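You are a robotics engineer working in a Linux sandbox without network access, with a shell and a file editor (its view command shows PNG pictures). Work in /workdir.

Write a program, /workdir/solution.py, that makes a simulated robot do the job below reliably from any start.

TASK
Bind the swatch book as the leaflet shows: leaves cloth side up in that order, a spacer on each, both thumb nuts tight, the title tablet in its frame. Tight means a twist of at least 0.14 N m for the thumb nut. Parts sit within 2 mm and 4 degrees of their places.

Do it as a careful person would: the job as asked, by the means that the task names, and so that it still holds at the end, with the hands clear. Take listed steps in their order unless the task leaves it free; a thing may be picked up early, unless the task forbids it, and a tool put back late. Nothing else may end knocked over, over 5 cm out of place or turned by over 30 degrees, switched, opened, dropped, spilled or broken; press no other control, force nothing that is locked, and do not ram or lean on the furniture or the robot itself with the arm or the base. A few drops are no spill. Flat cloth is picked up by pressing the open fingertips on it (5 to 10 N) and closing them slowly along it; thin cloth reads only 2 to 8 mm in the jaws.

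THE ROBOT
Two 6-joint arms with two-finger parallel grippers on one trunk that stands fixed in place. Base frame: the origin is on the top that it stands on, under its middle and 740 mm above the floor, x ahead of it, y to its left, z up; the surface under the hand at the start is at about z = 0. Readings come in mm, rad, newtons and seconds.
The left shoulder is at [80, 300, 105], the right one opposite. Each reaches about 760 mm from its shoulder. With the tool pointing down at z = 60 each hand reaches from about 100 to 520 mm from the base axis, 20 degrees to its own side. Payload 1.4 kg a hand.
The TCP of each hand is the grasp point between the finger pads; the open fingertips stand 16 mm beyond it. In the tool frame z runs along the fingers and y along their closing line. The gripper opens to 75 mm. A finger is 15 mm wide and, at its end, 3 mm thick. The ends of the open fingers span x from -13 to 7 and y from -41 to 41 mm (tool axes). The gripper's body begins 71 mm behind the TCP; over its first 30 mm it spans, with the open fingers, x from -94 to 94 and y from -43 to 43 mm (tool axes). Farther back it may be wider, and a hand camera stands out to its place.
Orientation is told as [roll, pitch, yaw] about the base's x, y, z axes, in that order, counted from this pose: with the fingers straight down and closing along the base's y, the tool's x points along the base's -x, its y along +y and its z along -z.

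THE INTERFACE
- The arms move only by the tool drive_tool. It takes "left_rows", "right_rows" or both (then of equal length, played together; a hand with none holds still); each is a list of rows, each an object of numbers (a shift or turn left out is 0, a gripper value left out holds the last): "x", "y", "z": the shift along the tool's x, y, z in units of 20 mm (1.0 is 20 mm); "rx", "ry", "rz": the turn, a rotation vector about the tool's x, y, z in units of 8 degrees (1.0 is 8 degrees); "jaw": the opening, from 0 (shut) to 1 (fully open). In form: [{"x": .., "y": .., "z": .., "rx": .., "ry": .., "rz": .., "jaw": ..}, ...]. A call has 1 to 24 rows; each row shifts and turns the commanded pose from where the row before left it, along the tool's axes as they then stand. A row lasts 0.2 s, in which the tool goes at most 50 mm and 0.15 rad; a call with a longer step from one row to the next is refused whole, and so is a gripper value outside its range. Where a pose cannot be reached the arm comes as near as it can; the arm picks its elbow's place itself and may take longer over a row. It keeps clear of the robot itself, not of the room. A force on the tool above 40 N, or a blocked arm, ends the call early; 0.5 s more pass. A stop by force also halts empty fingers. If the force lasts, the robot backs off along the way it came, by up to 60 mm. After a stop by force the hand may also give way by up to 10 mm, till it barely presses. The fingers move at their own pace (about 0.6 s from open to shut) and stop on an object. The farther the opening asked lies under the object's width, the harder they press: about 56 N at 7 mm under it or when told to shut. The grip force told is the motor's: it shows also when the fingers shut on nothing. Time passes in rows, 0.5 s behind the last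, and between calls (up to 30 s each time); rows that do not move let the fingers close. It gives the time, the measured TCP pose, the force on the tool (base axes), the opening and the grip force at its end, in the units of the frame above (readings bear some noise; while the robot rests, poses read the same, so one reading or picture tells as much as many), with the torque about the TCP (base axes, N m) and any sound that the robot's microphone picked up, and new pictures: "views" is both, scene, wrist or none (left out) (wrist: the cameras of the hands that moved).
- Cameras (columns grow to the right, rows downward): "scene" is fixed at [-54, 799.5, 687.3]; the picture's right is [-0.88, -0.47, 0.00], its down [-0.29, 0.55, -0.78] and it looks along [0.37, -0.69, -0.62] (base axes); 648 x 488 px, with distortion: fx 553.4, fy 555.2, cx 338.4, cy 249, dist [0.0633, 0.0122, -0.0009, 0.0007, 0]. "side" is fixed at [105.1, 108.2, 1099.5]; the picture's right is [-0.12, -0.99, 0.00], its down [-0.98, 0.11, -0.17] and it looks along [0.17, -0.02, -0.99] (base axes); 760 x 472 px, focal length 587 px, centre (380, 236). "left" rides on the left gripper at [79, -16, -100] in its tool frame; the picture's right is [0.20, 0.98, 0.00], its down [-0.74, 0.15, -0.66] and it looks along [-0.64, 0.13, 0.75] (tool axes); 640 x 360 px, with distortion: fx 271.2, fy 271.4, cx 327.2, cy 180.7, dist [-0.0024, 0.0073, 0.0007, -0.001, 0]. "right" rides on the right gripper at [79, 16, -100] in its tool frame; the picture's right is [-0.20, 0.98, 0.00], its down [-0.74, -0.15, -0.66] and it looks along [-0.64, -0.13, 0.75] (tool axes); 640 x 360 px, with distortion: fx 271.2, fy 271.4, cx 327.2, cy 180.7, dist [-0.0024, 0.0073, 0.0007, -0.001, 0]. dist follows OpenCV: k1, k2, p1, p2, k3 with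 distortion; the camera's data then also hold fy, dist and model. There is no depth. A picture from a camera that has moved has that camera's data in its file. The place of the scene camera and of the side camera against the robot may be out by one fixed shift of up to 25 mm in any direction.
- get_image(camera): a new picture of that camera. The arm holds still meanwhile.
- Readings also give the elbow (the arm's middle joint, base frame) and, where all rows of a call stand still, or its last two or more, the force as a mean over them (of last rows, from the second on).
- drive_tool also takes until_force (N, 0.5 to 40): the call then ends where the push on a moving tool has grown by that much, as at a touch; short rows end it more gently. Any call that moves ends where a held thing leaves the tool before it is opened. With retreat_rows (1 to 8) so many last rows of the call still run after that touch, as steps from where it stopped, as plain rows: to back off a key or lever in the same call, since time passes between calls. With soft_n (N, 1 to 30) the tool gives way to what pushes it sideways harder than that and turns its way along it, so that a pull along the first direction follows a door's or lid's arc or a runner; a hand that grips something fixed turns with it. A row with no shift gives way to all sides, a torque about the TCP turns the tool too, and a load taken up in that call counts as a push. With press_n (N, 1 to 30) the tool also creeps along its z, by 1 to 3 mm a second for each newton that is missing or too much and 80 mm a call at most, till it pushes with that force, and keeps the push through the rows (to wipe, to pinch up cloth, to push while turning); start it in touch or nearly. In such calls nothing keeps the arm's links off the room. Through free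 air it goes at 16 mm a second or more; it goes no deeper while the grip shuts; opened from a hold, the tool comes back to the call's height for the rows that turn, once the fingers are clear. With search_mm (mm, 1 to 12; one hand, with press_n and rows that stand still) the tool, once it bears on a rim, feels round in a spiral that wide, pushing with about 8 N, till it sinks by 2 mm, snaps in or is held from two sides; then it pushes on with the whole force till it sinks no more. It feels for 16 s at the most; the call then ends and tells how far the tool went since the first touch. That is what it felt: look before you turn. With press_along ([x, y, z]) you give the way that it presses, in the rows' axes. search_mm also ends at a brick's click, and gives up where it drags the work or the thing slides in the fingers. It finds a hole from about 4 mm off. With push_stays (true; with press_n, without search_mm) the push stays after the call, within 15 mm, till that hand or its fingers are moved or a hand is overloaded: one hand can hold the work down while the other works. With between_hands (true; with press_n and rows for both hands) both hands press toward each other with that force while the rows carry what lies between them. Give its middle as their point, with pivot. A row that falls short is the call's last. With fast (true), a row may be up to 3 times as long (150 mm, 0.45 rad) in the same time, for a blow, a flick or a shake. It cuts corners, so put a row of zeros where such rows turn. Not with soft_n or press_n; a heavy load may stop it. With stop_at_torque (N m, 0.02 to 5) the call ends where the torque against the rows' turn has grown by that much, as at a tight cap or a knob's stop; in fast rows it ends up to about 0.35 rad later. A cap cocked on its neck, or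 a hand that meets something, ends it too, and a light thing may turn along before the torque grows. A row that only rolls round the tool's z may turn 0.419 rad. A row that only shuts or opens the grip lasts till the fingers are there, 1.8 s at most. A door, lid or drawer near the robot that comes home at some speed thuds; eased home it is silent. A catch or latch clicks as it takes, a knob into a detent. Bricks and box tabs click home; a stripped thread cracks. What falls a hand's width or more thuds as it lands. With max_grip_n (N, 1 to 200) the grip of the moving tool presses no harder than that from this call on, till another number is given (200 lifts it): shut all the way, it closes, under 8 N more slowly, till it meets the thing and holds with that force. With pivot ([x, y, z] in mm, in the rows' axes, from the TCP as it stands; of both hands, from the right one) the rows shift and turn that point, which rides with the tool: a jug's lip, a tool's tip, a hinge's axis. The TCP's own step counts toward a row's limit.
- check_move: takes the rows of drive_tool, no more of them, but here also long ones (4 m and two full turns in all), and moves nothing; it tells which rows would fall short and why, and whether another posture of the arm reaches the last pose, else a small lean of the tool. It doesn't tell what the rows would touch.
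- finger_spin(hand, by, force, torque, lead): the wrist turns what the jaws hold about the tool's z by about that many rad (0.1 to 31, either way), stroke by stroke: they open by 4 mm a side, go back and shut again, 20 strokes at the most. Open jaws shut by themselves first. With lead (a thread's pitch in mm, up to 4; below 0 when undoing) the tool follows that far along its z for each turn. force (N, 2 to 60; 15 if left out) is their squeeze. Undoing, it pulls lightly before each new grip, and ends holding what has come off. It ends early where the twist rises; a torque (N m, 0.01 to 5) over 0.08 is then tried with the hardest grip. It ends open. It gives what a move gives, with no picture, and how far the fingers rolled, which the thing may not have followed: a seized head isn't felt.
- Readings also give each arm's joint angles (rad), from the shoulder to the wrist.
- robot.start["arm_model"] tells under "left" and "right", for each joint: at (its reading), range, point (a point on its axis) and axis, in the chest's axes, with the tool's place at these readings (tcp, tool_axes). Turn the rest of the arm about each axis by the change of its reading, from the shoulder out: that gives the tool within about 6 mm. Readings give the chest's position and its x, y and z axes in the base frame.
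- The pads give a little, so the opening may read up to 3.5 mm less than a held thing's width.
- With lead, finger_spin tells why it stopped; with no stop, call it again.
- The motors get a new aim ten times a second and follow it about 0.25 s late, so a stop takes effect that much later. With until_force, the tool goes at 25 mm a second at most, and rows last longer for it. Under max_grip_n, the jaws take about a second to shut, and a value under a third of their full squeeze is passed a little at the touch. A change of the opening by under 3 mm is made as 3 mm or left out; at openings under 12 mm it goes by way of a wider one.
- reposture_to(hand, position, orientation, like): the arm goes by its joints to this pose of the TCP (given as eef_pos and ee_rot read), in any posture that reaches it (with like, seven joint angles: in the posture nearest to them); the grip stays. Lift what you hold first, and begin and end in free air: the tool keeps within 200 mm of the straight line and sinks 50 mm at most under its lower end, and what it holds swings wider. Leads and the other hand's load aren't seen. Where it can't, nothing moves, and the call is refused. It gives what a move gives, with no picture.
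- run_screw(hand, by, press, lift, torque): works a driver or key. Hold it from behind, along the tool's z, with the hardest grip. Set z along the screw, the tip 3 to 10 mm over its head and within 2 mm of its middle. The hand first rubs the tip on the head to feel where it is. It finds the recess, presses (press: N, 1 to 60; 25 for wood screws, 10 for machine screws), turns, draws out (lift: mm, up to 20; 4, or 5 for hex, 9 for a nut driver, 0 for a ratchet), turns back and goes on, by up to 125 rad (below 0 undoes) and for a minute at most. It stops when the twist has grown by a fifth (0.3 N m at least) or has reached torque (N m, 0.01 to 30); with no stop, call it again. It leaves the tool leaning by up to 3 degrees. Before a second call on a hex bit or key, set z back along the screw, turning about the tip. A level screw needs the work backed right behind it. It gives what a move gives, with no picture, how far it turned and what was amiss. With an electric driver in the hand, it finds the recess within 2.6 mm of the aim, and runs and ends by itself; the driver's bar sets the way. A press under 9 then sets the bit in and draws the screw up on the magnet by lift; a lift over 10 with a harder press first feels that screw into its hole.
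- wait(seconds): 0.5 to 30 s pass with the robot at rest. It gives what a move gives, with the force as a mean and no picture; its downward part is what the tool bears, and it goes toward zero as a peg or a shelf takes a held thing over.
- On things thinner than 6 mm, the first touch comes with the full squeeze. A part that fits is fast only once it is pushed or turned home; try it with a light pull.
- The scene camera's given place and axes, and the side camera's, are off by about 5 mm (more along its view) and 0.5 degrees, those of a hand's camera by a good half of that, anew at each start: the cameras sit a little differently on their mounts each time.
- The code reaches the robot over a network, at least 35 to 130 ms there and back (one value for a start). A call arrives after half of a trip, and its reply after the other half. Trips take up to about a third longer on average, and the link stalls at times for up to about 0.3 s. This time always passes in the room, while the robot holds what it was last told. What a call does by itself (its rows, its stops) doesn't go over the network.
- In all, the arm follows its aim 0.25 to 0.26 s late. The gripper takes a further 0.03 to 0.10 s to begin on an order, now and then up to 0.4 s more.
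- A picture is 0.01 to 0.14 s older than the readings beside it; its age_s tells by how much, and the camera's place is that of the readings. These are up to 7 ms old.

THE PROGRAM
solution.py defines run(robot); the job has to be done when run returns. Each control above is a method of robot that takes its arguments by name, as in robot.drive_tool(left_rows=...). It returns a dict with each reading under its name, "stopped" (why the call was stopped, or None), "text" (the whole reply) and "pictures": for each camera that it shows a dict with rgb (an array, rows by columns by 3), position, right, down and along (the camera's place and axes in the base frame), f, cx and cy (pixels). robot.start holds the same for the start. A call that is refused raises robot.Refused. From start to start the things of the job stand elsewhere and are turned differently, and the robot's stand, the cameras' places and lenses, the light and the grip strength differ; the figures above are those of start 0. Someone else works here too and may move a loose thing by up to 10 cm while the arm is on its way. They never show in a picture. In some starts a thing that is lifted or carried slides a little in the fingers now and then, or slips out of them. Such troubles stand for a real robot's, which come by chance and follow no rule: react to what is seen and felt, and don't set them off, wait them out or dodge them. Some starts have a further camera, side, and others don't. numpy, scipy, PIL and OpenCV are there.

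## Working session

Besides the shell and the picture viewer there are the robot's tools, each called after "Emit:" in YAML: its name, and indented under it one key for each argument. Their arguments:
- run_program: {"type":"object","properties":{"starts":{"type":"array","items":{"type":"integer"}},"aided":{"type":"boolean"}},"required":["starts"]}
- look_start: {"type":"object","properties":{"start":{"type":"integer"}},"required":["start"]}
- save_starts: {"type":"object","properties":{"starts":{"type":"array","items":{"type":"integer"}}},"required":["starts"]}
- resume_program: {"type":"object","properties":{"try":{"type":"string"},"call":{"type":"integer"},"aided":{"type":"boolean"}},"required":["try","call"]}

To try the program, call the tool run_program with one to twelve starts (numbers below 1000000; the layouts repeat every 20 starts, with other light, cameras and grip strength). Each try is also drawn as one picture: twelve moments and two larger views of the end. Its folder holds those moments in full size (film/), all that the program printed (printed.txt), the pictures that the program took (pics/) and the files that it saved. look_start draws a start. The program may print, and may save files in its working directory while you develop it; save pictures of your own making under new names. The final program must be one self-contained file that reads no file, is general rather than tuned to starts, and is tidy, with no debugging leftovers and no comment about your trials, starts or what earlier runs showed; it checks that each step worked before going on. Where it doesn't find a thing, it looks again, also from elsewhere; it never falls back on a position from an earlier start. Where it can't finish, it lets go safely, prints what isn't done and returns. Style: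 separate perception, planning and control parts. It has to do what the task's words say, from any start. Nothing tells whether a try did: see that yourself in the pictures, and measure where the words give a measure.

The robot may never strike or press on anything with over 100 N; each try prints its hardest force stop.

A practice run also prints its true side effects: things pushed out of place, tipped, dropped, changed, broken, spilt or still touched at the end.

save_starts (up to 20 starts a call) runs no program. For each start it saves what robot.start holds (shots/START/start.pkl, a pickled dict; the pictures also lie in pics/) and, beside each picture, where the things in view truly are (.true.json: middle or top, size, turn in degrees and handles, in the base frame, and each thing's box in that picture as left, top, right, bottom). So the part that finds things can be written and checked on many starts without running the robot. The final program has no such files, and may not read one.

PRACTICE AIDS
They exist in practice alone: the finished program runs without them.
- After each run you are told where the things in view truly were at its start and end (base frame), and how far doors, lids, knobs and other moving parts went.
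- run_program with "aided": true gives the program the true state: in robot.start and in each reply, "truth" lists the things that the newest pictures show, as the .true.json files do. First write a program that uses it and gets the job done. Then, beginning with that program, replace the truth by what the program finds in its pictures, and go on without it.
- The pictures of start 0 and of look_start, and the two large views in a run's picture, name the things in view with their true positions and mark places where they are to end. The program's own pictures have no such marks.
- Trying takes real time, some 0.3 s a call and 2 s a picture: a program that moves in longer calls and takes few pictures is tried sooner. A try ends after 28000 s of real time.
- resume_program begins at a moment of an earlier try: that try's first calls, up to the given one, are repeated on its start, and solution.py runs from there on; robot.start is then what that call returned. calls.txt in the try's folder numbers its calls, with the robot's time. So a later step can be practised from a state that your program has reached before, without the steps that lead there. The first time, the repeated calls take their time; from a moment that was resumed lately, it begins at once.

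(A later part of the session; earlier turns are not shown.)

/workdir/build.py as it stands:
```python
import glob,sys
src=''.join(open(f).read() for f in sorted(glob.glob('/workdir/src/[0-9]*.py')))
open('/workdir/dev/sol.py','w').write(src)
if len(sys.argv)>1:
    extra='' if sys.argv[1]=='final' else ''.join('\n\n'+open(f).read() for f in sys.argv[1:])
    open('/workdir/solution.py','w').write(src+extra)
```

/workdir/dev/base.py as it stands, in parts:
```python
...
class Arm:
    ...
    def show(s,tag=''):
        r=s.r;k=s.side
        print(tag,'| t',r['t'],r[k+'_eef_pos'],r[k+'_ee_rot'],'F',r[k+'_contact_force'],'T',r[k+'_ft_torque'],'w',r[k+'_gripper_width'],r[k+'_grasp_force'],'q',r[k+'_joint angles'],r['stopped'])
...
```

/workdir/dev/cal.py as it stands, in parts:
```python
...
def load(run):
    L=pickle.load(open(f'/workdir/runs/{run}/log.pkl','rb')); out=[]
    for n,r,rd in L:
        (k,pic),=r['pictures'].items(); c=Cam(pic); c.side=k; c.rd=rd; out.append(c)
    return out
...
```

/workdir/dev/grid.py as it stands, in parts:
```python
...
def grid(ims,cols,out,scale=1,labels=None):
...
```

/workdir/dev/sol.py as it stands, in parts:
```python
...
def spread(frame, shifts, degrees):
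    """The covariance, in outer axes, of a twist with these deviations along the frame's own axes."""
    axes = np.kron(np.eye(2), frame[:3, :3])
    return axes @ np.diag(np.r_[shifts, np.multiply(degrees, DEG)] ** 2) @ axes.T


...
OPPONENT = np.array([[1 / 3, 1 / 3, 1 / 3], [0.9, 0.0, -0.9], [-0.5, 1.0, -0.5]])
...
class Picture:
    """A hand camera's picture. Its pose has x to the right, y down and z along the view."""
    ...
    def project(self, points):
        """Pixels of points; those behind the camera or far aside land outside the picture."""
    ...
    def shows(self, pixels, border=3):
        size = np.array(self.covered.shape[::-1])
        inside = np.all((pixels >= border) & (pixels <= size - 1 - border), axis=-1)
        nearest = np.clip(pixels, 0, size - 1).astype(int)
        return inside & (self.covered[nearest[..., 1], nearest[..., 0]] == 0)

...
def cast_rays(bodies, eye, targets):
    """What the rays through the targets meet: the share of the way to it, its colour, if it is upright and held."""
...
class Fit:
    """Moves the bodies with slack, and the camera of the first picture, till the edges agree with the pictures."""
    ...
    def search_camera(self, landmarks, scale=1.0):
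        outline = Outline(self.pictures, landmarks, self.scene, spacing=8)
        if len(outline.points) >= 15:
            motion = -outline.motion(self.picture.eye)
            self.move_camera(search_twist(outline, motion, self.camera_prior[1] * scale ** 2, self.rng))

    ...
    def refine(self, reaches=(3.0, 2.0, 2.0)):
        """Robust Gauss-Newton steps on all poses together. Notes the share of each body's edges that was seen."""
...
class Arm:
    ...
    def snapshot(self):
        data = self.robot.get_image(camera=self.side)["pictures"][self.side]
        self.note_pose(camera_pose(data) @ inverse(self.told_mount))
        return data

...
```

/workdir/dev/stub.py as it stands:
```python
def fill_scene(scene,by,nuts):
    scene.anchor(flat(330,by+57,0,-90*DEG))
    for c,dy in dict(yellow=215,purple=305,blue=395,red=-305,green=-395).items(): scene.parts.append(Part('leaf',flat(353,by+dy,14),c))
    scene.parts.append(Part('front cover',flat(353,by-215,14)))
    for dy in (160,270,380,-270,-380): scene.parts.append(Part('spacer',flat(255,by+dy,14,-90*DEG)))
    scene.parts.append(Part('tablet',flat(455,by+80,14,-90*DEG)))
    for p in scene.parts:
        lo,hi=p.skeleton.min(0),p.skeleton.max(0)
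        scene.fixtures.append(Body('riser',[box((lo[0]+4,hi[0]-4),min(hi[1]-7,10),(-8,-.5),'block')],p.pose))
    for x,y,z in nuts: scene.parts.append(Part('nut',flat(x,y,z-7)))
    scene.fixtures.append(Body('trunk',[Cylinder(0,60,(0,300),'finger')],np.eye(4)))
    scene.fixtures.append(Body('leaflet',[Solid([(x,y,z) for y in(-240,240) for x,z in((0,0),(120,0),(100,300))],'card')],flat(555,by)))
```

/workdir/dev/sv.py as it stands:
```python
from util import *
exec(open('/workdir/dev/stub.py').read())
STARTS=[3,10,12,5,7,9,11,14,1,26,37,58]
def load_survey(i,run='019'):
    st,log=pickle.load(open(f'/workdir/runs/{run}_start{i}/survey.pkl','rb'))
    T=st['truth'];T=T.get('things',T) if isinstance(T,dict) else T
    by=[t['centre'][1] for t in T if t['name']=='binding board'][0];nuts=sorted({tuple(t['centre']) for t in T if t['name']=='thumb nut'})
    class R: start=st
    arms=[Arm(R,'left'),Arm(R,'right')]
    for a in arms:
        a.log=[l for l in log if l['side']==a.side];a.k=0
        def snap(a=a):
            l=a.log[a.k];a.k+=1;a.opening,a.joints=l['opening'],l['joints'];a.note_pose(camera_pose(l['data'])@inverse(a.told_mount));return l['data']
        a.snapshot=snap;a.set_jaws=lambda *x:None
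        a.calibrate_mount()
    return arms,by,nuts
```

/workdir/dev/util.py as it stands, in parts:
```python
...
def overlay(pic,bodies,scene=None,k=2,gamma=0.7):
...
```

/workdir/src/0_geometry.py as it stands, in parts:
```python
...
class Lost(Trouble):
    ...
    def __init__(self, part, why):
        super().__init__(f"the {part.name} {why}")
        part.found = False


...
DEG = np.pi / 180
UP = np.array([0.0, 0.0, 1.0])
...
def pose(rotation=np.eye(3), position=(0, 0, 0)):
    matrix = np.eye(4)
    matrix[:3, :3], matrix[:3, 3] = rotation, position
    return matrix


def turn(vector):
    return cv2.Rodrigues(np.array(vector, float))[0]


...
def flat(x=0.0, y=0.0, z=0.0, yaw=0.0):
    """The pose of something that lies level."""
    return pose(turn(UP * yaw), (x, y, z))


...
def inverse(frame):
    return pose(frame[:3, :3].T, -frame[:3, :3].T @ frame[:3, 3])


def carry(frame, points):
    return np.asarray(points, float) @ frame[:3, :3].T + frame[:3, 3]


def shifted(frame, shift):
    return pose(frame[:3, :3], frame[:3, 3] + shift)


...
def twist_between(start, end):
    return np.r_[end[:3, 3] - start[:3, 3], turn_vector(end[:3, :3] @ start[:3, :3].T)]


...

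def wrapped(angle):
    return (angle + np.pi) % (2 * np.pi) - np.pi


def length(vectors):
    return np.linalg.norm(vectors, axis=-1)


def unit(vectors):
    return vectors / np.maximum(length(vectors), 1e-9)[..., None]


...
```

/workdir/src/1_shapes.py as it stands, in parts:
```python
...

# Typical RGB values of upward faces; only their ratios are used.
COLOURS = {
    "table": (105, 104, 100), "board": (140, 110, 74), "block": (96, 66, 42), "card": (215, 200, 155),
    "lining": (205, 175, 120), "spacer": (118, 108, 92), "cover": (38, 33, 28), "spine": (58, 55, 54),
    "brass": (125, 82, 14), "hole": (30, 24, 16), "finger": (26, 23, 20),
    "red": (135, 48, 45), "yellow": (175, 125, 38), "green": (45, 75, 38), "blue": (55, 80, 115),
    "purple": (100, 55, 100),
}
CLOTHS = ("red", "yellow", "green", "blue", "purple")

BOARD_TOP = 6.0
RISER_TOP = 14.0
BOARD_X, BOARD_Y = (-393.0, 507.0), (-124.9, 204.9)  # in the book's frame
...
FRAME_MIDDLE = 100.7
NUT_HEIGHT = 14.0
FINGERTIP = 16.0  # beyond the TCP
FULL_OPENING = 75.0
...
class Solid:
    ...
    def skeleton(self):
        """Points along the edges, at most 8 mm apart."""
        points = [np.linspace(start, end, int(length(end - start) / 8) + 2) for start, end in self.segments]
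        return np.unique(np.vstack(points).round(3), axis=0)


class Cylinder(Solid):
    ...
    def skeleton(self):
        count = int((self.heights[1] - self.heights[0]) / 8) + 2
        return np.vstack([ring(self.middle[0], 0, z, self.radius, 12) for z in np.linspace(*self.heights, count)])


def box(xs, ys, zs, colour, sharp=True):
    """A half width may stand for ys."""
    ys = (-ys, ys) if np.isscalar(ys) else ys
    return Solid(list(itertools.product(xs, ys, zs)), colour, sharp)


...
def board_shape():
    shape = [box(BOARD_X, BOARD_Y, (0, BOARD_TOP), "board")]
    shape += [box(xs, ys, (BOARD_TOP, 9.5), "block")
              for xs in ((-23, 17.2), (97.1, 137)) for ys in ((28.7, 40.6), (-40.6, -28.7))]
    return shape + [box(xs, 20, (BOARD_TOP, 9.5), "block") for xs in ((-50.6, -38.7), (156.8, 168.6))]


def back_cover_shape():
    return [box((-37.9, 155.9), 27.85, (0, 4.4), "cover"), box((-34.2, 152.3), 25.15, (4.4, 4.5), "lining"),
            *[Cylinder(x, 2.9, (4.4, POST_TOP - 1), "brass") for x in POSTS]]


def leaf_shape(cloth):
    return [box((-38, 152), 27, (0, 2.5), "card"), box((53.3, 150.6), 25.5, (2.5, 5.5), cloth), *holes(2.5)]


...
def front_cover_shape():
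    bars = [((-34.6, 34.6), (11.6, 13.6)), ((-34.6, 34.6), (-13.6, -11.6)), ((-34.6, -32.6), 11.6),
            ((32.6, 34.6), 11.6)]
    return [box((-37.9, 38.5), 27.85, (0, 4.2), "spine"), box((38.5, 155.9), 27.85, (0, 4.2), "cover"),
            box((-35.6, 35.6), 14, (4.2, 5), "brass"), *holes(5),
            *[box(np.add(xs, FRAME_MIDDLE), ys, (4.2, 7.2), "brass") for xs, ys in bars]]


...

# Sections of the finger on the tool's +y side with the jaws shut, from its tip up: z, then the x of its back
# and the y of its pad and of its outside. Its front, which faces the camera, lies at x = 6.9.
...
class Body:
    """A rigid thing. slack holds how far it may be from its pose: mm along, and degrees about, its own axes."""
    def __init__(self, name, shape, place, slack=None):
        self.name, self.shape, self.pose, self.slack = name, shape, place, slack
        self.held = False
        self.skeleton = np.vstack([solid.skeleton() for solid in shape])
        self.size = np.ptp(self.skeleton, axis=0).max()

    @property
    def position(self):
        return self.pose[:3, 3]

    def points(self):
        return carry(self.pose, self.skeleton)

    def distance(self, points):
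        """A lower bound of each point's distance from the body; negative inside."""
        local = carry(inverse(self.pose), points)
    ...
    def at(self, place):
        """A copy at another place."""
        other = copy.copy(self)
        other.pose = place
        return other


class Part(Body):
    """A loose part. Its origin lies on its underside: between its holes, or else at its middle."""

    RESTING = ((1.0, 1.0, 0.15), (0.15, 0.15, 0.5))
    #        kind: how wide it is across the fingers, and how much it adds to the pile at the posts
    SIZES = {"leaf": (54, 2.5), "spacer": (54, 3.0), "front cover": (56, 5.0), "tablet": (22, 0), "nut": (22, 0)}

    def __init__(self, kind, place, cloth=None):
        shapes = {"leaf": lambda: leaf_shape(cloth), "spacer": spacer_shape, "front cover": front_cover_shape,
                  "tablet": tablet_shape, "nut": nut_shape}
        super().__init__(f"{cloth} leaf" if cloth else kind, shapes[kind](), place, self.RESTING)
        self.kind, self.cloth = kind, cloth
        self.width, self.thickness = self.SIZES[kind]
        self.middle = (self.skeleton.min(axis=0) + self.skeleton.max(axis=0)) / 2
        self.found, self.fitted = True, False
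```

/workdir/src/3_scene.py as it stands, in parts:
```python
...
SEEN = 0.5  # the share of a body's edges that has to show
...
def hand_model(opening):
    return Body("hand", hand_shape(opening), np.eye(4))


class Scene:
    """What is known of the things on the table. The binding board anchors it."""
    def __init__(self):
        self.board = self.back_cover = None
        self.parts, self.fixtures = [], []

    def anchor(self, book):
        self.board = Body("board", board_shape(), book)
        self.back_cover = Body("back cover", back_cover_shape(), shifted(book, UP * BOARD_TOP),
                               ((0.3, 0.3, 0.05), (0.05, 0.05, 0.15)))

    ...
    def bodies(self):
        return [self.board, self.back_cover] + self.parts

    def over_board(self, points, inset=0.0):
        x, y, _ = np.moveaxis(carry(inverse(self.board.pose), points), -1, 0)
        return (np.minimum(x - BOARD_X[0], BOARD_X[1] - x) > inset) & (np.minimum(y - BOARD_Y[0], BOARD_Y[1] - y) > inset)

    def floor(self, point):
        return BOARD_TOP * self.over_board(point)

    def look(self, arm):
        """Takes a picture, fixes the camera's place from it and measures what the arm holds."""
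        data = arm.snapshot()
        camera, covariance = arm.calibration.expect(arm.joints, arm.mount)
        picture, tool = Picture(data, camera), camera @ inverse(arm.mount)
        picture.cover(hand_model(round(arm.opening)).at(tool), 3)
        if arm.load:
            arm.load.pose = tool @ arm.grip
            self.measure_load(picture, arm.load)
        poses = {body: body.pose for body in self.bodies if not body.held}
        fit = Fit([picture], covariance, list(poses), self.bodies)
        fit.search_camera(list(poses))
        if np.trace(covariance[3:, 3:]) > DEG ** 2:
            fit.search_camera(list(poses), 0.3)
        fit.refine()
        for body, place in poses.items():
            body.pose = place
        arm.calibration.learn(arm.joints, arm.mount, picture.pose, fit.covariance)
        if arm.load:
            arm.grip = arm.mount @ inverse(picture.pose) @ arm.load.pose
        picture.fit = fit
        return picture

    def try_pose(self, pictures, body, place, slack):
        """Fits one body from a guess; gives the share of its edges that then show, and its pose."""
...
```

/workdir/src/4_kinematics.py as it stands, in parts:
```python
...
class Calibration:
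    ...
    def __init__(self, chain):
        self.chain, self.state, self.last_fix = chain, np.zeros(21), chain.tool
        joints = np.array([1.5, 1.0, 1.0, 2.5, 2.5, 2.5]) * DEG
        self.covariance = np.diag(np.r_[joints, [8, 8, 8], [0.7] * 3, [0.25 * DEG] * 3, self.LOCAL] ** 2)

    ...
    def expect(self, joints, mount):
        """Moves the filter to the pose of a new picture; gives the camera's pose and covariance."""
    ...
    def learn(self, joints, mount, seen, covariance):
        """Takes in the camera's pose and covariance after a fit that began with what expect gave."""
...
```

```bash
cd /workdir && cp -r src src_ctx4 && python - <<'E'
import re
p='src/1_shapes.py';s=open(p).read()
a=s.index('# Typical RGB values');b=s.index('CLOTHS =')
s=s[:a]+'''# Typical RGB values of upward faces; only their ratios are used.
COLOURS = {
    "table": (113, 114, 107), "board": (120, 102, 73), "block": (88, 66, 42), "card": (205, 196, 161),
    "lining": (178, 159, 118), "spacer": (114, 108, 94), "cover": (38, 34, 26), "spine": (49, 47, 43),
    "brass": (98, 68, 14), "hole": (28, 23, 16), "finger": (24, 22, 20), "paper": (200, 194, 176),
    "red": (104, 43, 39), "yellow": (167, 129, 48), "green": (54, 78, 48), "blue": (75, 93, 131),
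    "purple": (97, 66, 101),
}
'''+s[b:]
s=s.replace('''NUT_HEIGHT = 14.0
''','''FRAME_FLOOR, FRAME_RIM = 4.2, 7.2  # over the front cover's underside
NUT_HEIGHT, NUT_HEAD = 14.0, 9.85  # its top, and the middle of its head
''')
s=s.replace('''(4.2, 7.2), "brass")''','''(FRAME_FLOOR, FRAME_RIM), "brass")''')
s=s.replace('''# Sections of the finger''','''def leaflet_shape():
    """The origin lies at the middle of its foot; x points into the sheet, and z up along it."""
    return [box((0, 4), 210, (0, 297), "paper")]


# Sections of the finger''')
a=s.index('class Part(Body)')
s=s[:a]+'''class Part(Body):
    """A loose part. Its origin lies on its underside: between its holes, or else at its middle."""

    RESTING = ((1.0, 1.0, 0.15), (0.15, 0.15, 0.5))
    #        kind: how wide it is across the fingers, and how much it adds to the pile at the posts
    SIZES = {"leaf": (54, 2.5), "spacer": (54, 3.0), "front cover": (56, 5.0), "tablet": (22, 0), "nut": (22, 0)}

    def __init__(self, kind, cloth=None):
        shapes = {"leaf": lambda: leaf_shape(cloth), "spacer": spacer_shape, "front cover": front_cover_shape,
                  "tablet": tablet_shape, "nut": nut_shape}
        super().__init__(f"{cloth} leaf" if cloth else kind, shapes[kind](), np.eye(4), self.RESTING)
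        self.kind = kind
        self.width, self.thickness = self.SIZES[kind]
        self.found = self.fitted = False
        self.last_seen = None
'''
s=s.replace('''        self.size = np.ptp(self.skeleton, axis=0).max()

    @property
    def position(self):
        return self.pose[:3, 3]
''','''        self.size = np.ptp(self.skeleton, axis=0).max()
        self.middle = (self.skeleton.min(axis=0) + self.skeleton.max(axis=0)) / 2

    @property
    def position(self):
        return self.pose[:3, 3]

    @property
    def centre(self):
        return carry(self.pose, self.middle)
''')
open(p,'w').write(s)
p='src/0_geometry.py';s=open(p).read()
s=s.replace('''        part.found = False
''','''        part.found, part.last_seen = False, part.centre
''')
s=s.replace('''def wrapped(angle):''','''def tilt(frame):
    return np.arccos(np.clip(frame[2, 2], -1, 1))


def wrapped(angle):''')
open(p,'w').write(s)
E
cat > src/3b_finder.py <<'E'


# ======================================================================================================
# Perception: finding things, and reading the leaflet
# ======================================================================================================

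ROUGH = ((4.0, 4.0, 0.05), (0.05, 0.05, 3.5))
ASKEW = ((4.0, 4.0, 4.0), (6.0, 4.0, 3.5))
NUT_STANCES = np.array([0, 52, 90, 180]) * DEG  # the tilts at which a nut comes to rest
LEAFLET_LEAN = 30 * DEG
LEAFLET_CLOTHS = ((88, 219), (-45, 220), (-178, 221), (88, 133), (-45, 133))  # of each leaf that a panel adds


def tone(rgb):
    return np.log(np.add(rgb, 8.0)) @ OPPONENT.T


def likeness(tones, colour):
    """How well tones fit a colour, from 0 to 1. Brightness and saturation may differ more than hue."""
    hue = (tone(colour) - tone(COLOURS["paper"]))[1:]
    along = unit(hue + 1e-6)
    error = tones - tone(colour)
    parts = (error[..., 0] / 0.45, error[..., 1:] @ along / (0.07 + 0.25 * length(hue)),
             error[..., 1:] @ (-along[1], along[0]) / (0.06 + 0.08 * length(hue)))
    return np.exp(-0.5 * sum(part ** 2 for part in parts))


def template(body):
    """Points on a body's outline seen from above, and points inside it by colour, all counted from its middle."""
    corners = (body.skeleton - body.middle)[:, :2]
    hull = corners[ConvexHull(corners).vertices]
    hull = np.vstack([hull, hull[:1]])
    way = np.r_[0, np.cumsum(length(np.diff(hull, axis=0)))]
    outline = np.transpose([np.interp(np.linspace(0, way[-1], 28, endpoint=False), way, axis) for axis in hull.T])
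    inside = np.vstack([outline * (0.9, 0.7), outline * (0.8, 0.2)])
    colours = cast_rays([body.at(np.eye(4))], body.middle + UP * 5000, np.c_[inside, np.zeros(56)] + body.middle)[1]
    kinds, index, counts = np.unique(colours, axis=0, return_inverse=True, return_counts=True)
    return outline, [(tuple(kinds[k]), inside[index.ravel() == k]) for k in np.flatnonzero(counts >= 6)]


class PlanView:
    """A picture redrawn as seen from above, with its colours balanced on the board."""

    CELL, CELLS, LEVEL = 2.5, 340, 13.0

    def __init__(self, picture, scene):
        steps = (np.arange(self.CELLS) - self.CELLS / 2) * self.CELL
        self.points = np.stack(np.meshgrid(steps + picture.eye[0], steps + picture.eye[1], self.LEVEL, indexing="ij"),
                               axis=-1)[:, :, 0]
        pixels = picture.project(self.points)
        self.shown = picture.shows(pixels) & (length(self.points - picture.eye) < 500)
        self.tones = tone(picture.colours(pixels))
        board = self.shown & (scene.over_board(self.points) if scene.board else True)
        for _ in range(8):
            weights = likeness(self.tones[board], COLOURS["board"])
            self.tones -= weights @ (self.tones[board] - tone(COLOURS["board"])) / (weights.sum() + 20)
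        slopes = np.gradient(cv2.GaussianBlur(self.tones * (1, 1.5, 1.5), (0, 0), 0.8), axis=(0, 1))
        self.edges = cv2.dilate(np.clip(length(np.dstack(slopes)) / 0.07 - 0.4, 0, 1), np.ones((3, 3)))

    def mean(self, values, cells, offsets):
        """The mean of a map over points around each of some cells; 0 where too few of them show."""
        rows, columns = np.moveaxis(np.clip(cells[:, None] + (offsets / self.CELL).round().astype(int),
                                            0, self.CELLS - 1), -1, 0)
        shown = self.shown[rows, columns]
        return (values[rows, columns] * shown).sum(axis=1) / np.maximum(shown.sum(axis=1), 0.7 * len(offsets))

    def candidates(self, body, count):
        """Middles and yaws where a body may lie, the likeliest first."""
        outline, areas = template(body)
        maps = [likeness(self.tones, colour) * self.shown for colour, _ in areas]
        reach = np.ones((int(body.size / 2 / self.CELL) | 1,) * 2)
        cells = np.argwhere(self.shown & np.all([cv2.dilate(values, reach) > 0.4 for values in maps], axis=0))
        cells = cells[cells.sum(axis=1) % 2 == 0]
        yaws = np.arange(0, 360 if len(areas) > 1 else 180 if body.size > 30 else 1, 6) * DEG
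        scores = np.zeros((len(yaws), len(cells)))
        for score, yaw in zip(scores, yaws):
            turned, alive = turn(UP * yaw)[:2, :2].T, np.arange(len(cells))
            score[:] = 1
            for values, (_, inside) in zip(maps, areas):
                score[alive] *= self.mean(values, cells[alive], inside @ turned) ** (1 / len(areas))
                alive = np.flatnonzero(score > 0.2)
            score[score <= 0.2] = 0
            score[alive] *= self.mean(self.edges, cells[alive], outline @ turned) ** 2
        found, best = [], scores.max(axis=0)
        while len(found) < count and len(best) and best.max() > 0.15:
            k = best.argmax()
            found.append((self.points[tuple(cells[k])], yaws[scores[:, k].argmax()]))
            best[length(cells - cells[k]) * self.CELL < min(body.size * 0.8, 35)] = 0
        return found


class Finder:
    """Finds the board, the parts and the leaflet in pictures and enters them in the scene."""

    def __init__(self, scene):
        self.scene = scene

    def find_book(self, picture, covariance):
        """Anchors the scene if the back cover shows in its place on the board."""
        guessed, best = picture.pose, (0.0, None)
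        cover = Body("back cover", back_cover_shape(), np.eye(4))
        covariance = covariance + np.diag(np.r_[5, 5, 0, 0, 0, 2 * DEG] ** 2)
        for middle, yaw in PlanView(picture, self.scene).candidates(cover, 3):
            for book in (flat(*middle[:2], 0, yaw + half) @ flat(-cover.middle[0]) for half in (0, np.pi)):
                picture.pose = guessed
                bodies = [Body("board", board_shape(), book), cover.at(shifted(book, UP * BOARD_TOP))]
                fit = Fit([picture], covariance, bodies)
                for scale in (1.0, 0.5, 0.2):
                    fit.search_camera(bodies, scale)
                fit.refine()
                slip = twist_between(picture.pose, guessed)
                level = flat(*guessed[:2, 3], 0, slip[5]) @ flat(*-picture.eye[:2])
                best = max(best, (min(fit.support.values()), level @ book), key=lambda trial: trial[0])
        picture.pose = guessed
        if best[0] > SEEN:
            self.scene.anchor(best[1])
        return best[0]

    def find_parts(self, picture):
        """Enters the missing parts that show in a picture."""
        missing = [part for part in self.scene.parts if not part.found]
        plan = PlanView(picture, self.scene) if missing else None
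        for name in dict.fromkeys(part.name for part in missing):
            alike = [part for part in missing if part.name == name]
            for middle, yaw in plan.candidates(alike[0], 8):
                if alike and not self.is_known(picture, alike[0], middle) and self.identify(picture, alike[0], middle, yaw):
                    alike.pop(0)

    def is_known(self, picture, part, point):
        """Whether a point lies in line with a found part of the same name."""
        sight = unit(point - picture.eye)
        return any(length(np.cross(other.centre - picture.eye, sight)) < 0.6 * part.width
                   for other in self.scene.parts if other.found and other.name == part.name)

    def identify(self, picture, part, point, yaw):
        """Fits a part that shows at a point, on each level that it may lie on; enters it if it fits well."""
        def guess(level):
            top = part.skeleton[:, 2].max() if part.kind != "nut" else NUT_HEAD
            middle = picture.eye + (point - picture.eye) * (level + top - picture.eye[2]) / (point[2] - picture.eye[2])
            return flat(*middle[:2], level, yaw) @ flat(*-part.middle[:2])

        levels = {self.scene.level_under(part, guess(BOARD_TOP)), self.scene.floor(guess(0)[:3, 3])}
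        if part.kind != "nut" and self.scene.over_board(point):
            levels |= {BOARD_TOP, RISER_TOP}
        trials = [self.scene.try_pose([picture], part, guess(level), ROUGH) for level in levels]
        support, place = max(trials, key=lambda trial: trial[0])
        if 0.3 < support < 0.75 and part.kind != "nut":
            askew = self.scene.try_pose([picture], part, place, ASKEW)
            support, place = askew if askew[0] > support + 0.15 else (support, place)
        part.support = support
        if support > (0.35 if part.kind == "nut" else 0.6):
            part.pose, part.found = place, True
        return part.found

    def read_leaflet(self, picture):
        """The cloths in the leaflet's order, or None. The leaflet leans along one of the board's long sides."""
        book = self.scene.board.pose
        side = np.sign(book[:3, 1] @ picture.pose[:3, 2])
        foot = book @ flat(np.mean(BOARD_X), BOARD_Y[int(side > 0)], BOARD_TOP, side * np.pi / 2)
        places = np.array([foot @ flat(back, 0, 0, yaw * DEG) @ pose(turn((0, LEAFLET_LEAN, 0))) @ flat(0, aside, up)
                           for back in range(-5, 50, 9) for yaw in (-4, 0, 4)
                           for aside in range(-120, 121, 4) for up in (-6, -3, 0, 3, 6)])
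        samples = np.array([[(0, y + dy, z + dz) for dy, dz in ((-9, -2), (0, -2.5), (0, 2.5), (9, 2), (0, 20))]
                            for y, z in LEAFLET_CLOTHS]).reshape(-1, 3)
        pixels = picture.project(samples @ places[:, :3, :3].transpose(0, 2, 1) + places[:, None, :3, 3])
        tones = tone(picture.colours(pixels)).reshape(len(places), 5, 5, 3)
        hues = (tones[:, :, :4] - tones[:, :, 4:])[..., 1:]
        cloths = np.array([tone(COLOURS[cloth]) - tone(COLOURS["paper"]) for cloth in CLOTHS])[:, 1:]
        errors = length(hues[:, :, :, None] - 1.2 * cloths) / length(cloths)
        fits = np.exp(-2 * errors ** 2).mean(axis=2) * picture.shows(pixels).reshape(-1, 5, 5).all(axis=2)[..., None]
        orders = np.array(list(itertools.permutations(range(5))))
        scores = fits[:, np.arange(5), orders].min(axis=2)
        place, order = np.unravel_index(scores.argmax(), scores.shape)
        self.leaflet_score = scores.max(), np.sort(scores.max(axis=0))[-2]
        if scores.max() < 0.35:
            return None
        self.scene.fixtures.append(Body("leaflet", leaflet_shape(), places[place]))
        return [CLOTHS[k] for k in orders[order]]
E
python - <<'E'
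p='/workdir/src/3_scene.py';s=open(p).read()
s=s.replace('''        self.parts, self.fixtures = [], []
''','''        self.parts = [Part("leaf", cloth) for cloth in CLOTHS]
        self.parts += [Part(kind) for kind in ["front cover"] + ["spacer"] * len(CLOTHS) + ["tablet", "nut", "nut"]]
        self.fixtures = [Body("trunk", [Cylinder(0, 60, (0, 300), "finger")], np.eye(4))]
''')
s=s.replace('''self.back_cover] + self.parts''','''self.back_cover] + [part for part in self.parts if part.found]''')
s=s.replace('''    def look(self, arm):
        """Takes a picture, fixes the camera's place from it and measures what the arm holds."""
        data = arm.snapshot()
        camera, covariance = arm.calibration.expect(arm.joints, arm.mount)
        picture, tool = Picture(data, camera), camera @ inverse(arm.mount)
        picture.cover(hand_model(round(arm.opening)).at(tool), 3)
        if arm.load:
            arm.load.pose = tool @ arm.grip
''','''    def level_under(self, part, place):
        """The height of the highest thing under a part's middle, the posts aside."""
        others = [body for body in self.bodies if body is not part and not body.held]
        eye = carry(place, part.middle) * (1, 1, 0) + UP * 1000
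        way = cast_rays(others, eye, (eye - UP * 1000)[None])[0][0]
        return round(max(0.0, 1000 * (1 - way)), 1)

    def glance(self, arm):
        """A picture with the camera's place as the arm knows it, and the covariance of that."""
        data = arm.snapshot()
        camera, covariance = arm.calibration.expect(arm.joints, arm.mount)
        picture = Picture(data, camera)
        picture.cover(hand_model(round(arm.opening)).at(camera @ inverse(arm.mount)), 3)
        return picture, covariance

    def look(self, arm):
        """Takes a picture, fixes the camera's place from it and measures what the arm holds."""
        picture, covariance = self.glance(arm)
        if arm.load:
            arm.load.pose = picture.pose @ inverse(arm.mount) @ arm.grip
''')
open(p,'w').write(s)
p='/workdir/src/4_kinematics.py';s=open(p).read()
s=s.replace('[8, 8, 8]','[14, 14, 8]');open(p,'w').write(s)
p='/workdir/dev/stub.py'
open(p,'w').write('''def true_parts(by,nuts):
    L=[(c+' leaf',flat(353,by+dy,14)) for c,dy in dict(yellow=215,purple=305,blue=395,red=-305,green=-395).items()]
    L+=[('front cover',flat(353,by-215,14))]+[('spacer',flat(255,by+dy,14,-90*DEG)) for dy in (160,270,380,-270,-380)]+[('tablet',flat(455,by+80,14,-90*DEG))]
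    return L+[('nut',flat(x,y,z-7)) for x,y,z in nuts]
def fill_scene(scene,by,nuts):
    scene.anchor(flat(330,by+57,0,-90*DEG))
    for name,place in true_parts(by,nuts):
        p=[p for p in scene.parts if p.name==name and not p.found][0];p.pose=place;p.found=True
        lo,hi=p.skeleton.min(0),p.skeleton.max(0)
        if name!='nut': scene.fixtures.append(Body('riser',[box((lo[0]+4,hi[0]-4),min(hi[1]-7,10),(-8,-.5),'block')],p.pose))
    scene.fixtures.append(Body('leaflet',leaflet_shape(),flat(550,by,6)@pose(turn((0,30*DEG,0)))))
''')
E
mv src/3_scene.py src/3a_scene.py; python build.py; cd dev; cat > w6.py <<'E'
from sv import *
for i in STARTS:
    arms,by,nuts=load_survey(i);r=[]
    for a in arms:
        sc=Scene();F=Finder(sc);t=time.time()
        pic,cov=sc.glance(a);s=F.find_book(pic,cov)
        r.append('%s sup %.2f t%.1f %s'%(a.side,s,time.time()-t,'' if sc.board is None else twist_between(flat(330,by+57,0,-90*DEG),sc.board.pose)[[0,1,5]]*(1,1,57.3)))
    print(i,*r)
for i in (1,3):
    by,nuts,pics=pickle.load(open('/workdir/v/lfcal.pkl','rb'))[i]
    for s,k,place,cov,data in pics:
        if k>=4:
            sc=Scene();fill_scene(sc,by,nuts);F=Finder(sc);p=Picture(data,place);p.covered=cov;t=time.time();print(i,s,k,F.read_leaflet(p),np.array(F.leaflet_score),sc.fixtures[-1].position,round(time.time()-t,1))
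E
python w6.py
```

```text
3 left sup 0.93 t2.0 [8.49 6.71 0.73] right sup 0.93 t1.8 [10.28 -1.91 -2.4 ]
10 left sup 0.87 t2.1 [4.18 2.58 0.49] right sup 0.88 t1.8 [-9.44  6.72  1.5 ]
12 left sup 0.91 t1.9 [1.18 2.56 3.48] right sup 0.77 t1.7 [-13.5    2.05   4.24]
5 left sup 0.89 t2.1 [ 3.78 -1.77 -1.79] right sup 0.92 t1.8 [15.51 -4.12 -2.6 ]
7 left sup 0.92 t1.9 [-3.06 -5.11 -1.83] right sup 0.88 t1.8 [15.   -4.92 -2.92]
9 left sup 0.92 t1.6 [5.48 2.3  0.1 ] right sup 0.87 t2.0 [ 6.78 -1.01 -1.02]
11 left sup 0.87 t1.8 [-1.04 -0.82 -0.66] right sup 0.95 t1.8 [ 5.11 -1.37 -0.98]
14 left sup 0.88 t1.9 [-10.97  -9.68  -1.77] right sup 0.88 t1.9 [ 2.26  3.43 -2.56]
1 left sup 0.95 t1.6 [-0.22  1.59 -2.61] right sup 0.96 t1.6 [-0.01 -3.54  2.34]
26 left sup 0.97 t2.0 [-3.89 -5.06  1.56] right sup 0.94 t1.8 [-0.13 -1.25  0.85]
37 left sup 0.96 t2.0 [-0.53 -3.16  3.59] right sup 0.95 t1.9 [ 1.94  1.36 -0.8 ]
58 left sup 0.96 t2.0 [4.48 4.9  0.42] right sup 0.93 t1.9 [ 1.87 -1.56 -1.49]
1 left 4 ['red', 'yellow', 'green', 'blue', 'purple'] [0.86 0.24] [547.9 -10.    6. ] 0.2
1 left 5 ['red', 'yellow', 'green', 'blue', 'purple'] [0.84 0.22] [549.4  -6.    8.6] 0.2
1 left 6 ['red', 'yellow', 'green', 'blue', 'purple'] [0.88 0.25] [547.9 -10.    6. ] 0.2
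1 right 4 None [0.06 0.06] [550. -10.   6.] 0.2
1 right 5 None [0.07 0.07] [550. -10.   6.] 0.2
1 right 6 ['red', 'yellow', 'green', 'blue', 'purple'] [0.8  0.23] [547.9 -10.    6. ] 0.2
3 left 4 ['red', 'yellow', 'green', 'blue', 'purple'] [0.71 0.2 ] [556.9  48.    6. ] 0.2
3 left 5 ['red', 'yellow', 'green', 'blue', 'purple'] [0.74 0.22] [549.4  40.1   8.6] 0.2
3 left 6 ['red', 'yellow', 'green', 'blue', 'purple'] [0.72 0.22] [556.9  48.    6. ] 0.2
3 right 4 None [0.07 0.06] [550.  40.   6.] 0.2
3 right 5 ['red', 'yellow', 'green', 'blue', 'purple'] [0.85 0.22] [558.4  48.    8.6] 0.2
3 right 6 ['red', 'yellow', 'green', 'blue', 'purple'] [0.82 0.25] [556.9  48.    6. ] 0.2
```

```bash
cd /workdir && python - <<'E'
p='src/3b_finder.py';s=open(p).read()
a=s.index('    def find_book');b=s.index('    def find_parts')
s=s[:a]+'''    def find_book(self, arm):
        """Ties an arm to the scene if the back cover shows in its place on the board. The first arm anchors it."""
        picture, _ = self.scene.glance(arm)
        cover, fits = Body("back cover", back_cover_shape(), np.eye(4)), []
        for middle, yaw in PlanView(picture, None).candidates(cover, 2):
            orbit = np.eye(6)  # the camera is mostly off by a turn about what it shows
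            orbit[:3, 3:] = np.cross(picture.eye - middle, np.eye(3))
            covariance = orbit @ spread(np.eye(4), (6, 6, 10), (3, 3, 3)) @ orbit.T
            for book in (flat(*middle[:2], 0, yaw + half) @ flat(-cover.middle[0]) for half in (0, np.pi)):
                bodies = [Body("board", board_shape(), book), cover.at(shifted(book, UP * BOARD_TOP))]
                fits.append(Fit([copy.copy(picture)], covariance, bodies))
                for scale in (1.0, 0.5, 0.2):
                    fits[-1].search_camera(bodies, scale)
                fits[-1].refine()
        fit = max(fits, key=lambda trial: min(trial.support.values()), default=None)
        if fit is None or min(fit.support.values()) < 0.65:
            return False
        book, seen = fit.bodies[0].pose, fit.picture.pose
        if not self.scene.board:
            self.scene.anchor(flat(*picture.eye[:2], 0, twist_between(seen, picture.pose)[5]) @ flat(*-seen[:2, 3]) @ book)
        arm.calibration.learn(arm.joints, arm.mount, self.scene.board.pose @ inverse(book) @ seen, 4 * fit.covariance)
        self.fits=fits
        return True

'''+s[b:]
s=s.replace('def __init__(self, picture, scene):','def __init__(self, picture, over_board):').replace('(scene.over_board(self.points) if scene.board else True)','(over_board(self.points) if over_board else True)').replace('PlanView(picture, self.scene) if','PlanView(picture, self.scene.over_board) if')
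open(p,'w').write(s)
p='src/4_kinematics.py';s=open(p).read()
s=s.replace('[14, 14, 8]','[25, 25, 8]').replace('[1.5, 1.0, 1.0, 2.5, 2.5, 2.5]','[3.5, 1.0, 1.0, 2.5, 2.5, 2.5]');open(p,'w').write(s)
E
python build.py; cd dev; cat > w7.py <<'E'
from sv import *
def job(i):
    arms,by,nuts=load_survey(i);sc=Scene();F=Finder(sc);out=[];TP=true_parts(by,nuts);t=time.time()
    ident=F.identify
    def identify(pic,part,point,yaw):
        r=ident(pic,part,point,yaw);W=flat(330,by+57,0,-90*DEG)@inverse(sc.board.pose)
        if r:
            d=min((carry(W,part.centre)-carry(pl,part.middle) for n,pl in TP if n==part.name),key=length)
            out.append('%s:%.2f%s'%(part.name[:3],part.support,'' if length(d)<3 else ' ERR%s@%s'%(d.round(),carry(W,part.centre).round())))
        else: out.append('(%s %.2f %s)'%(part.name[:3],part.support,carry(W,point)[:2].round().astype(int)) if part.support>.3 else '.')
        return r
    F.identify=identify
    for a in arms:
        ok=F.find_book(a);out.append('\n  %s %s %s'%(a.side,ok,np.array([min(f.support.values()) for f in F.fits])));a.k-=1
        for k in range(9):
            if k not in VIEWS: a.k+=1;continue
            p=sc.look(a);f=p.fit;n=sum(f.count.values());out.append('|%d %d/%.2f'%(k,n,sum(f.count[b]*f.support[b] for b in f.count)/max(n,1)))
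            F.find_parts(p)
    return '%d t%.0f missing %s '%(i,time.time()-t,[p.name for p in sc.parts if not p.found])+' '.join(out)
VIEWS=(0,1,2,4)
if __name__=='__main__':
    from multiprocessing import Pool
    for r in Pool(2).imap(job,[int(x) for x in sys.argv[1:]] or STARTS): print(r)
E
OMP_NUM_THREADS=1 OPENBLAS_NUM_THREADS=1 python w7.py 3 10 12 5
```

```text
3 t10 missing [] 
  left True [0.44 0.94 0.28 0.39] |0 517/0.95 yel:0.87 . . blu:0.64 ERR[-20.  10.  -8.]@[390. 445.   9.] pur:0.95 fro:0.67 (spa 0.32 [577 156]) . . . . (spa 0.56 [361 251]) . (spa 0.42 [374 343]) tab:0.65 ERR[ 9. -1. -8.]@[464. 119.   9.] nut:0.48 ERR[-220.  122.   19.]@[ 342. -165.   26.] nut:0.52 ERR[-237.  122.   19.]@[ 325. -165.   26.] |1 862/0.78 spa:0.73 (spa 0.58 [258 426]) spa:0.93 (spa 0.34 [253 366]) (spa 0.43 [254 254]) . . |2 709/0.70 spa:0.91 (spa 0.32 [252 250]) . (spa 0.35 [255 347]) (spa 0.37 [257 457]) |4 574/0.76 . (spa 0.44 [551 219]) . . . . . . 
  right True [0.56 0.92 0.56 0.92] |0 913/0.85 red:0.96 gre:0.89 (spa 0.36 [ 562 -121]) (spa 0.36 [563 -31]) spa:0.72 ERR[104. -23.  -8.]@[ 359. -363.    8.] (spa 0.36 [560 -74]) spa:0.61 ERR[ 96. -35.   0.]@[ 351. -265.   16.] |1 800/0.84 |2 467/0.73 |4 649/0.87
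10 t10 missing [] 
  left True [0.48 0.86 0.23 0.4 ] |0 532/0.92 yel:0.94 . blu:0.82 ERR[ 8. 10. -8.]@[418. 445.   9.] pur:0.86 fro:0.71 . . . . . . . . tab:0.62 nut:0.36 ERR[144. -34.  18.]@[ 341. -165.   26.] nut:0.51 ERR[127. -33.  18.]@[ 324. -164.   26.] |1 893/0.82 spa:0.66 spa:0.60 spa:0.88 (spa 0.44 [257 356]) (spa 0.42 [236 261]) . . |2 779/0.78 (spa 0.42 [255 381]) (spa 0.42 [252 249]) (spa 0.32 [256 456]) (spa 0.47 [359 250]) |4 585/0.84 (spa 0.40 [559 213]) . (spa 0.44 [559 -74]) . . (spa 0.40 [560  26]) . . 
  right True [0.61 0.87 0.27 0.39] |0 907/0.84 red:0.97 gre:0.97 . . . (spa 0.60 [ 360 -364]) (spa 0.59 [ 359 -261]) . . . |1 748/0.85 spa:0.89 spa:0.99 |2 590/0.77 |4 614/0.92
12 t9 missing [] 
  left True [0.49 0.9  0.5  0.91] |0 551/0.94 yel:0.84 blu:0.84 ERR[ 8.  9. -8.]@[418. 444.   9.] pur:0.87 fro:0.69 . (spa 0.36 [555 177]) . . . . . . tab:0.67 nut:0.52 ERR[-110. -148.   13.]@[ 325. -165.   26.] nut:0.56 ERR[ -58. -160.   -0.]@[ 377. -177.   13.] |1 872/0.82 spa:0.99 spa:0.79 spa:0.76 (spa 0.40 [551 179]) . . (spa 0.51 [257 372]) (spa 0.56 [253 260]) |2 797/0.79 (spa 0.34 [255 387]) (spa 0.32 [254 249]) (spa 0.47 [370 432]) spa:0.64 ERR[111.  36.   2.]@[366. 346.  18.] |4 595/0.78 . (spa 0.44 [552 216]) (spa 0.32 [559 -70]) . . . . . 
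  right True [0.51 0.67 0.33 0.3 ] |0 823/0.70 red:0.96 gre:0.92 ERR[ 3. -7. -8.]@[ 413. -362.    9.] (spa 0.46 [ 356 -357]) . . spa:0.87 ERR[ 98. -35.  -1.]@[ 353. -265.   15.] |1 821/0.75 |2 492/0.57 |4 610/0.70
5 t10 missing [] 
  left True [0.46 0.89 0.21 0.4 ] |0 531/0.94 . yel:0.96 . pur:0.84 fro:0.70 (spa 0.32 [573 199]) . . . . . (spa 0.32 [614  98]) . tab:0.66 nut:0.71 ERR[ 28. -59.  13.]@[ 325. -116.   26.] nut:0.68 ERR[ 70. -60.  13.]@[ 367. -117.   26.] |1 731/0.82 spa:0.66 spa:0.88 . (spa 0.40 [253 311]) . . |2 656/0.88 blu:0.99 spa:0.88 (spa 0.58 [359 486]) spa:0.62 ERR[95. 35.  2.]@[350. 395.  18.] (spa 0.36 [234 420]) (spa 0.40 [253 300]) |4 594/0.85 . . . . (spa 0.48 [559 -12]) (spa 0.37 [558 -75]) . . 
  right True [0.55 0.91 0.56 0.92] |0 783/0.80 red:0.97 gre:0.97 (spa 0.40 [567 -82]) . (spa 0.32 [607 -85]) (spa 0.45 [ 356 -311]) . . spa:0.72 ERR[ 96. -34.   2.]@[ 351. -214.   18.] |1 825/0.81 |2 481/0.69 |4 686/0.87
```

```bash
cd /workdir/dev; cat > w8.py <<'E'
from sv import *
import sol
out=pickle.load(open('/workdir/v/svcal.pkl','rb'))
OLD={"table": (105, 104, 100), "board": (140, 110, 74), "block": (96, 66, 42), "card": (215, 200, 155),
    "lining": (205, 175, 120), "spacer": (118, 108, 92), "cover": (38, 33, 28), "spine": (58, 55, 54),
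    "brass": (125, 82, 14), "hole": (30, 24, 16), "finger": (26, 23, 20),
    "red": (135, 48, 45), "yellow": (175, 125, 38), "green": (45, 75, 38), "blue": (55, 80, 115),"purple": (100, 55, 100)}
def job(old):
    if old: COLOURS.update(OLD)
    S={}
    for i,(by,nuts,pics) in list(out.items())[:8]:
        sc=Scene();fill_scene(sc,by,nuts)
        for side,k,place,cov,data in pics:
            if k not in (0,1,2,4): continue
            p=Picture(data,place);p.covered=cov
            for part in sc.parts:
                vis=p.shows(p.project(part.points())).mean();d=length(part.centre-p.eye)
                if vis<.7 or d>520: continue
                s=sc.try_pose([p],part,part.pose,ROUGH)[0]
                dz=-8 if part.kind!='nut' else 6;ray=(part.centre-p.eye)/(part.centre-p.eye)[2]
                w=sc.try_pose([p],part,shifted(part.pose,ray*dz),ROUGH)[0]
                S.setdefault((part.kind,d>400),[]).append((s,s-w))
    return '\n'.join('%s n%d sup %s diff %s'%(k,len(v),np.percentile(np.array(v)[:,0],[0,10,50]),np.percentile(np.array(v)[:,1],[0,10,50])) for k,v in sorted(S.items()))
from multiprocessing import Pool
for r in Pool(2).map(job,[0,1],1): print(r,'\n')
by,nuts,pics=out[3];sc=Scene();fill_scene(sc,by,nuts);ims=[]
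for side,k,place,cov,data in pics[:2]:
    p=Picture(data,place);p.covered=cov;ims.append(overlay(p,sc.bodies,k=3)[:800])
grid(ims,1,'/workdir/v/a.png')
E
export OMP_NUM_THREADS=1 OPENBLAS_NUM_THREADS=1; python w8.py
```

```text
('front cover', np.False_) n18 sup [0.64 0.69 0.75] diff [-0.06  0.02  0.07]
('front cover', np.True_) n15 sup [0.65 0.67 0.7 ] diff [0.02 0.03 0.06]
('leaf', np.False_) n69 sup [0.78 0.85 0.95] diff [0.11 0.17 0.29]
('leaf', np.True_) n31 sup [0.59 0.76 0.88] diff [-0.18 -0.13  0.03]
('nut', np.False_) n35 sup [0.46 0.75 0.92] diff [-0.11 -0.05  0.  ]
('nut', np.True_) n14 sup [0.76 0.81 0.92] diff [-0.03 -0.01  0.02]
('spacer', np.False_) n77 sup [0.56 0.64 0.87] diff [-0.14  0.13  0.25]
('tablet', np.False_) n15 sup [0.45 0.48 0.63] diff [-0.49 -0.43 -0.05]
('tablet', np.True_) n21 sup [0.46 0.54 0.68] diff [-0.46 -0.13  0.04] 

('front cover', np.False_) n18 sup [0.63 0.68 0.74] diff [-0.04  0.03  0.08]
('front cover', np.True_) n15 sup [0.65 0.65 0.69] diff [0.02 0.02 0.06]
('leaf', np.False_) n69 sup [0.71 0.85 0.95] diff [0.05 0.15 0.28]
('leaf', np.True_) n31 sup [0.59 0.7  0.85] diff [-0.18 -0.13  0.03]
('nut', np.False_) n35 sup [0.46 0.76 0.93] diff [-0.09 -0.05  0.  ]
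('nut', np.True_) n14 sup [0.7  0.81 0.92] diff [-0.03 -0.01  0.04]
('spacer', np.False_) n77 sup [0.53 0.6  0.73] diff [-0.04  0.22  0.37]
('tablet', np.False_) n15 sup [0.46 0.48 0.63] diff [-0.47 -0.37 -0.02]
('tablet', np.True_) n21 sup [0.48 0.57 0.68] diff [-0.29 -0.12  0.06] 
```

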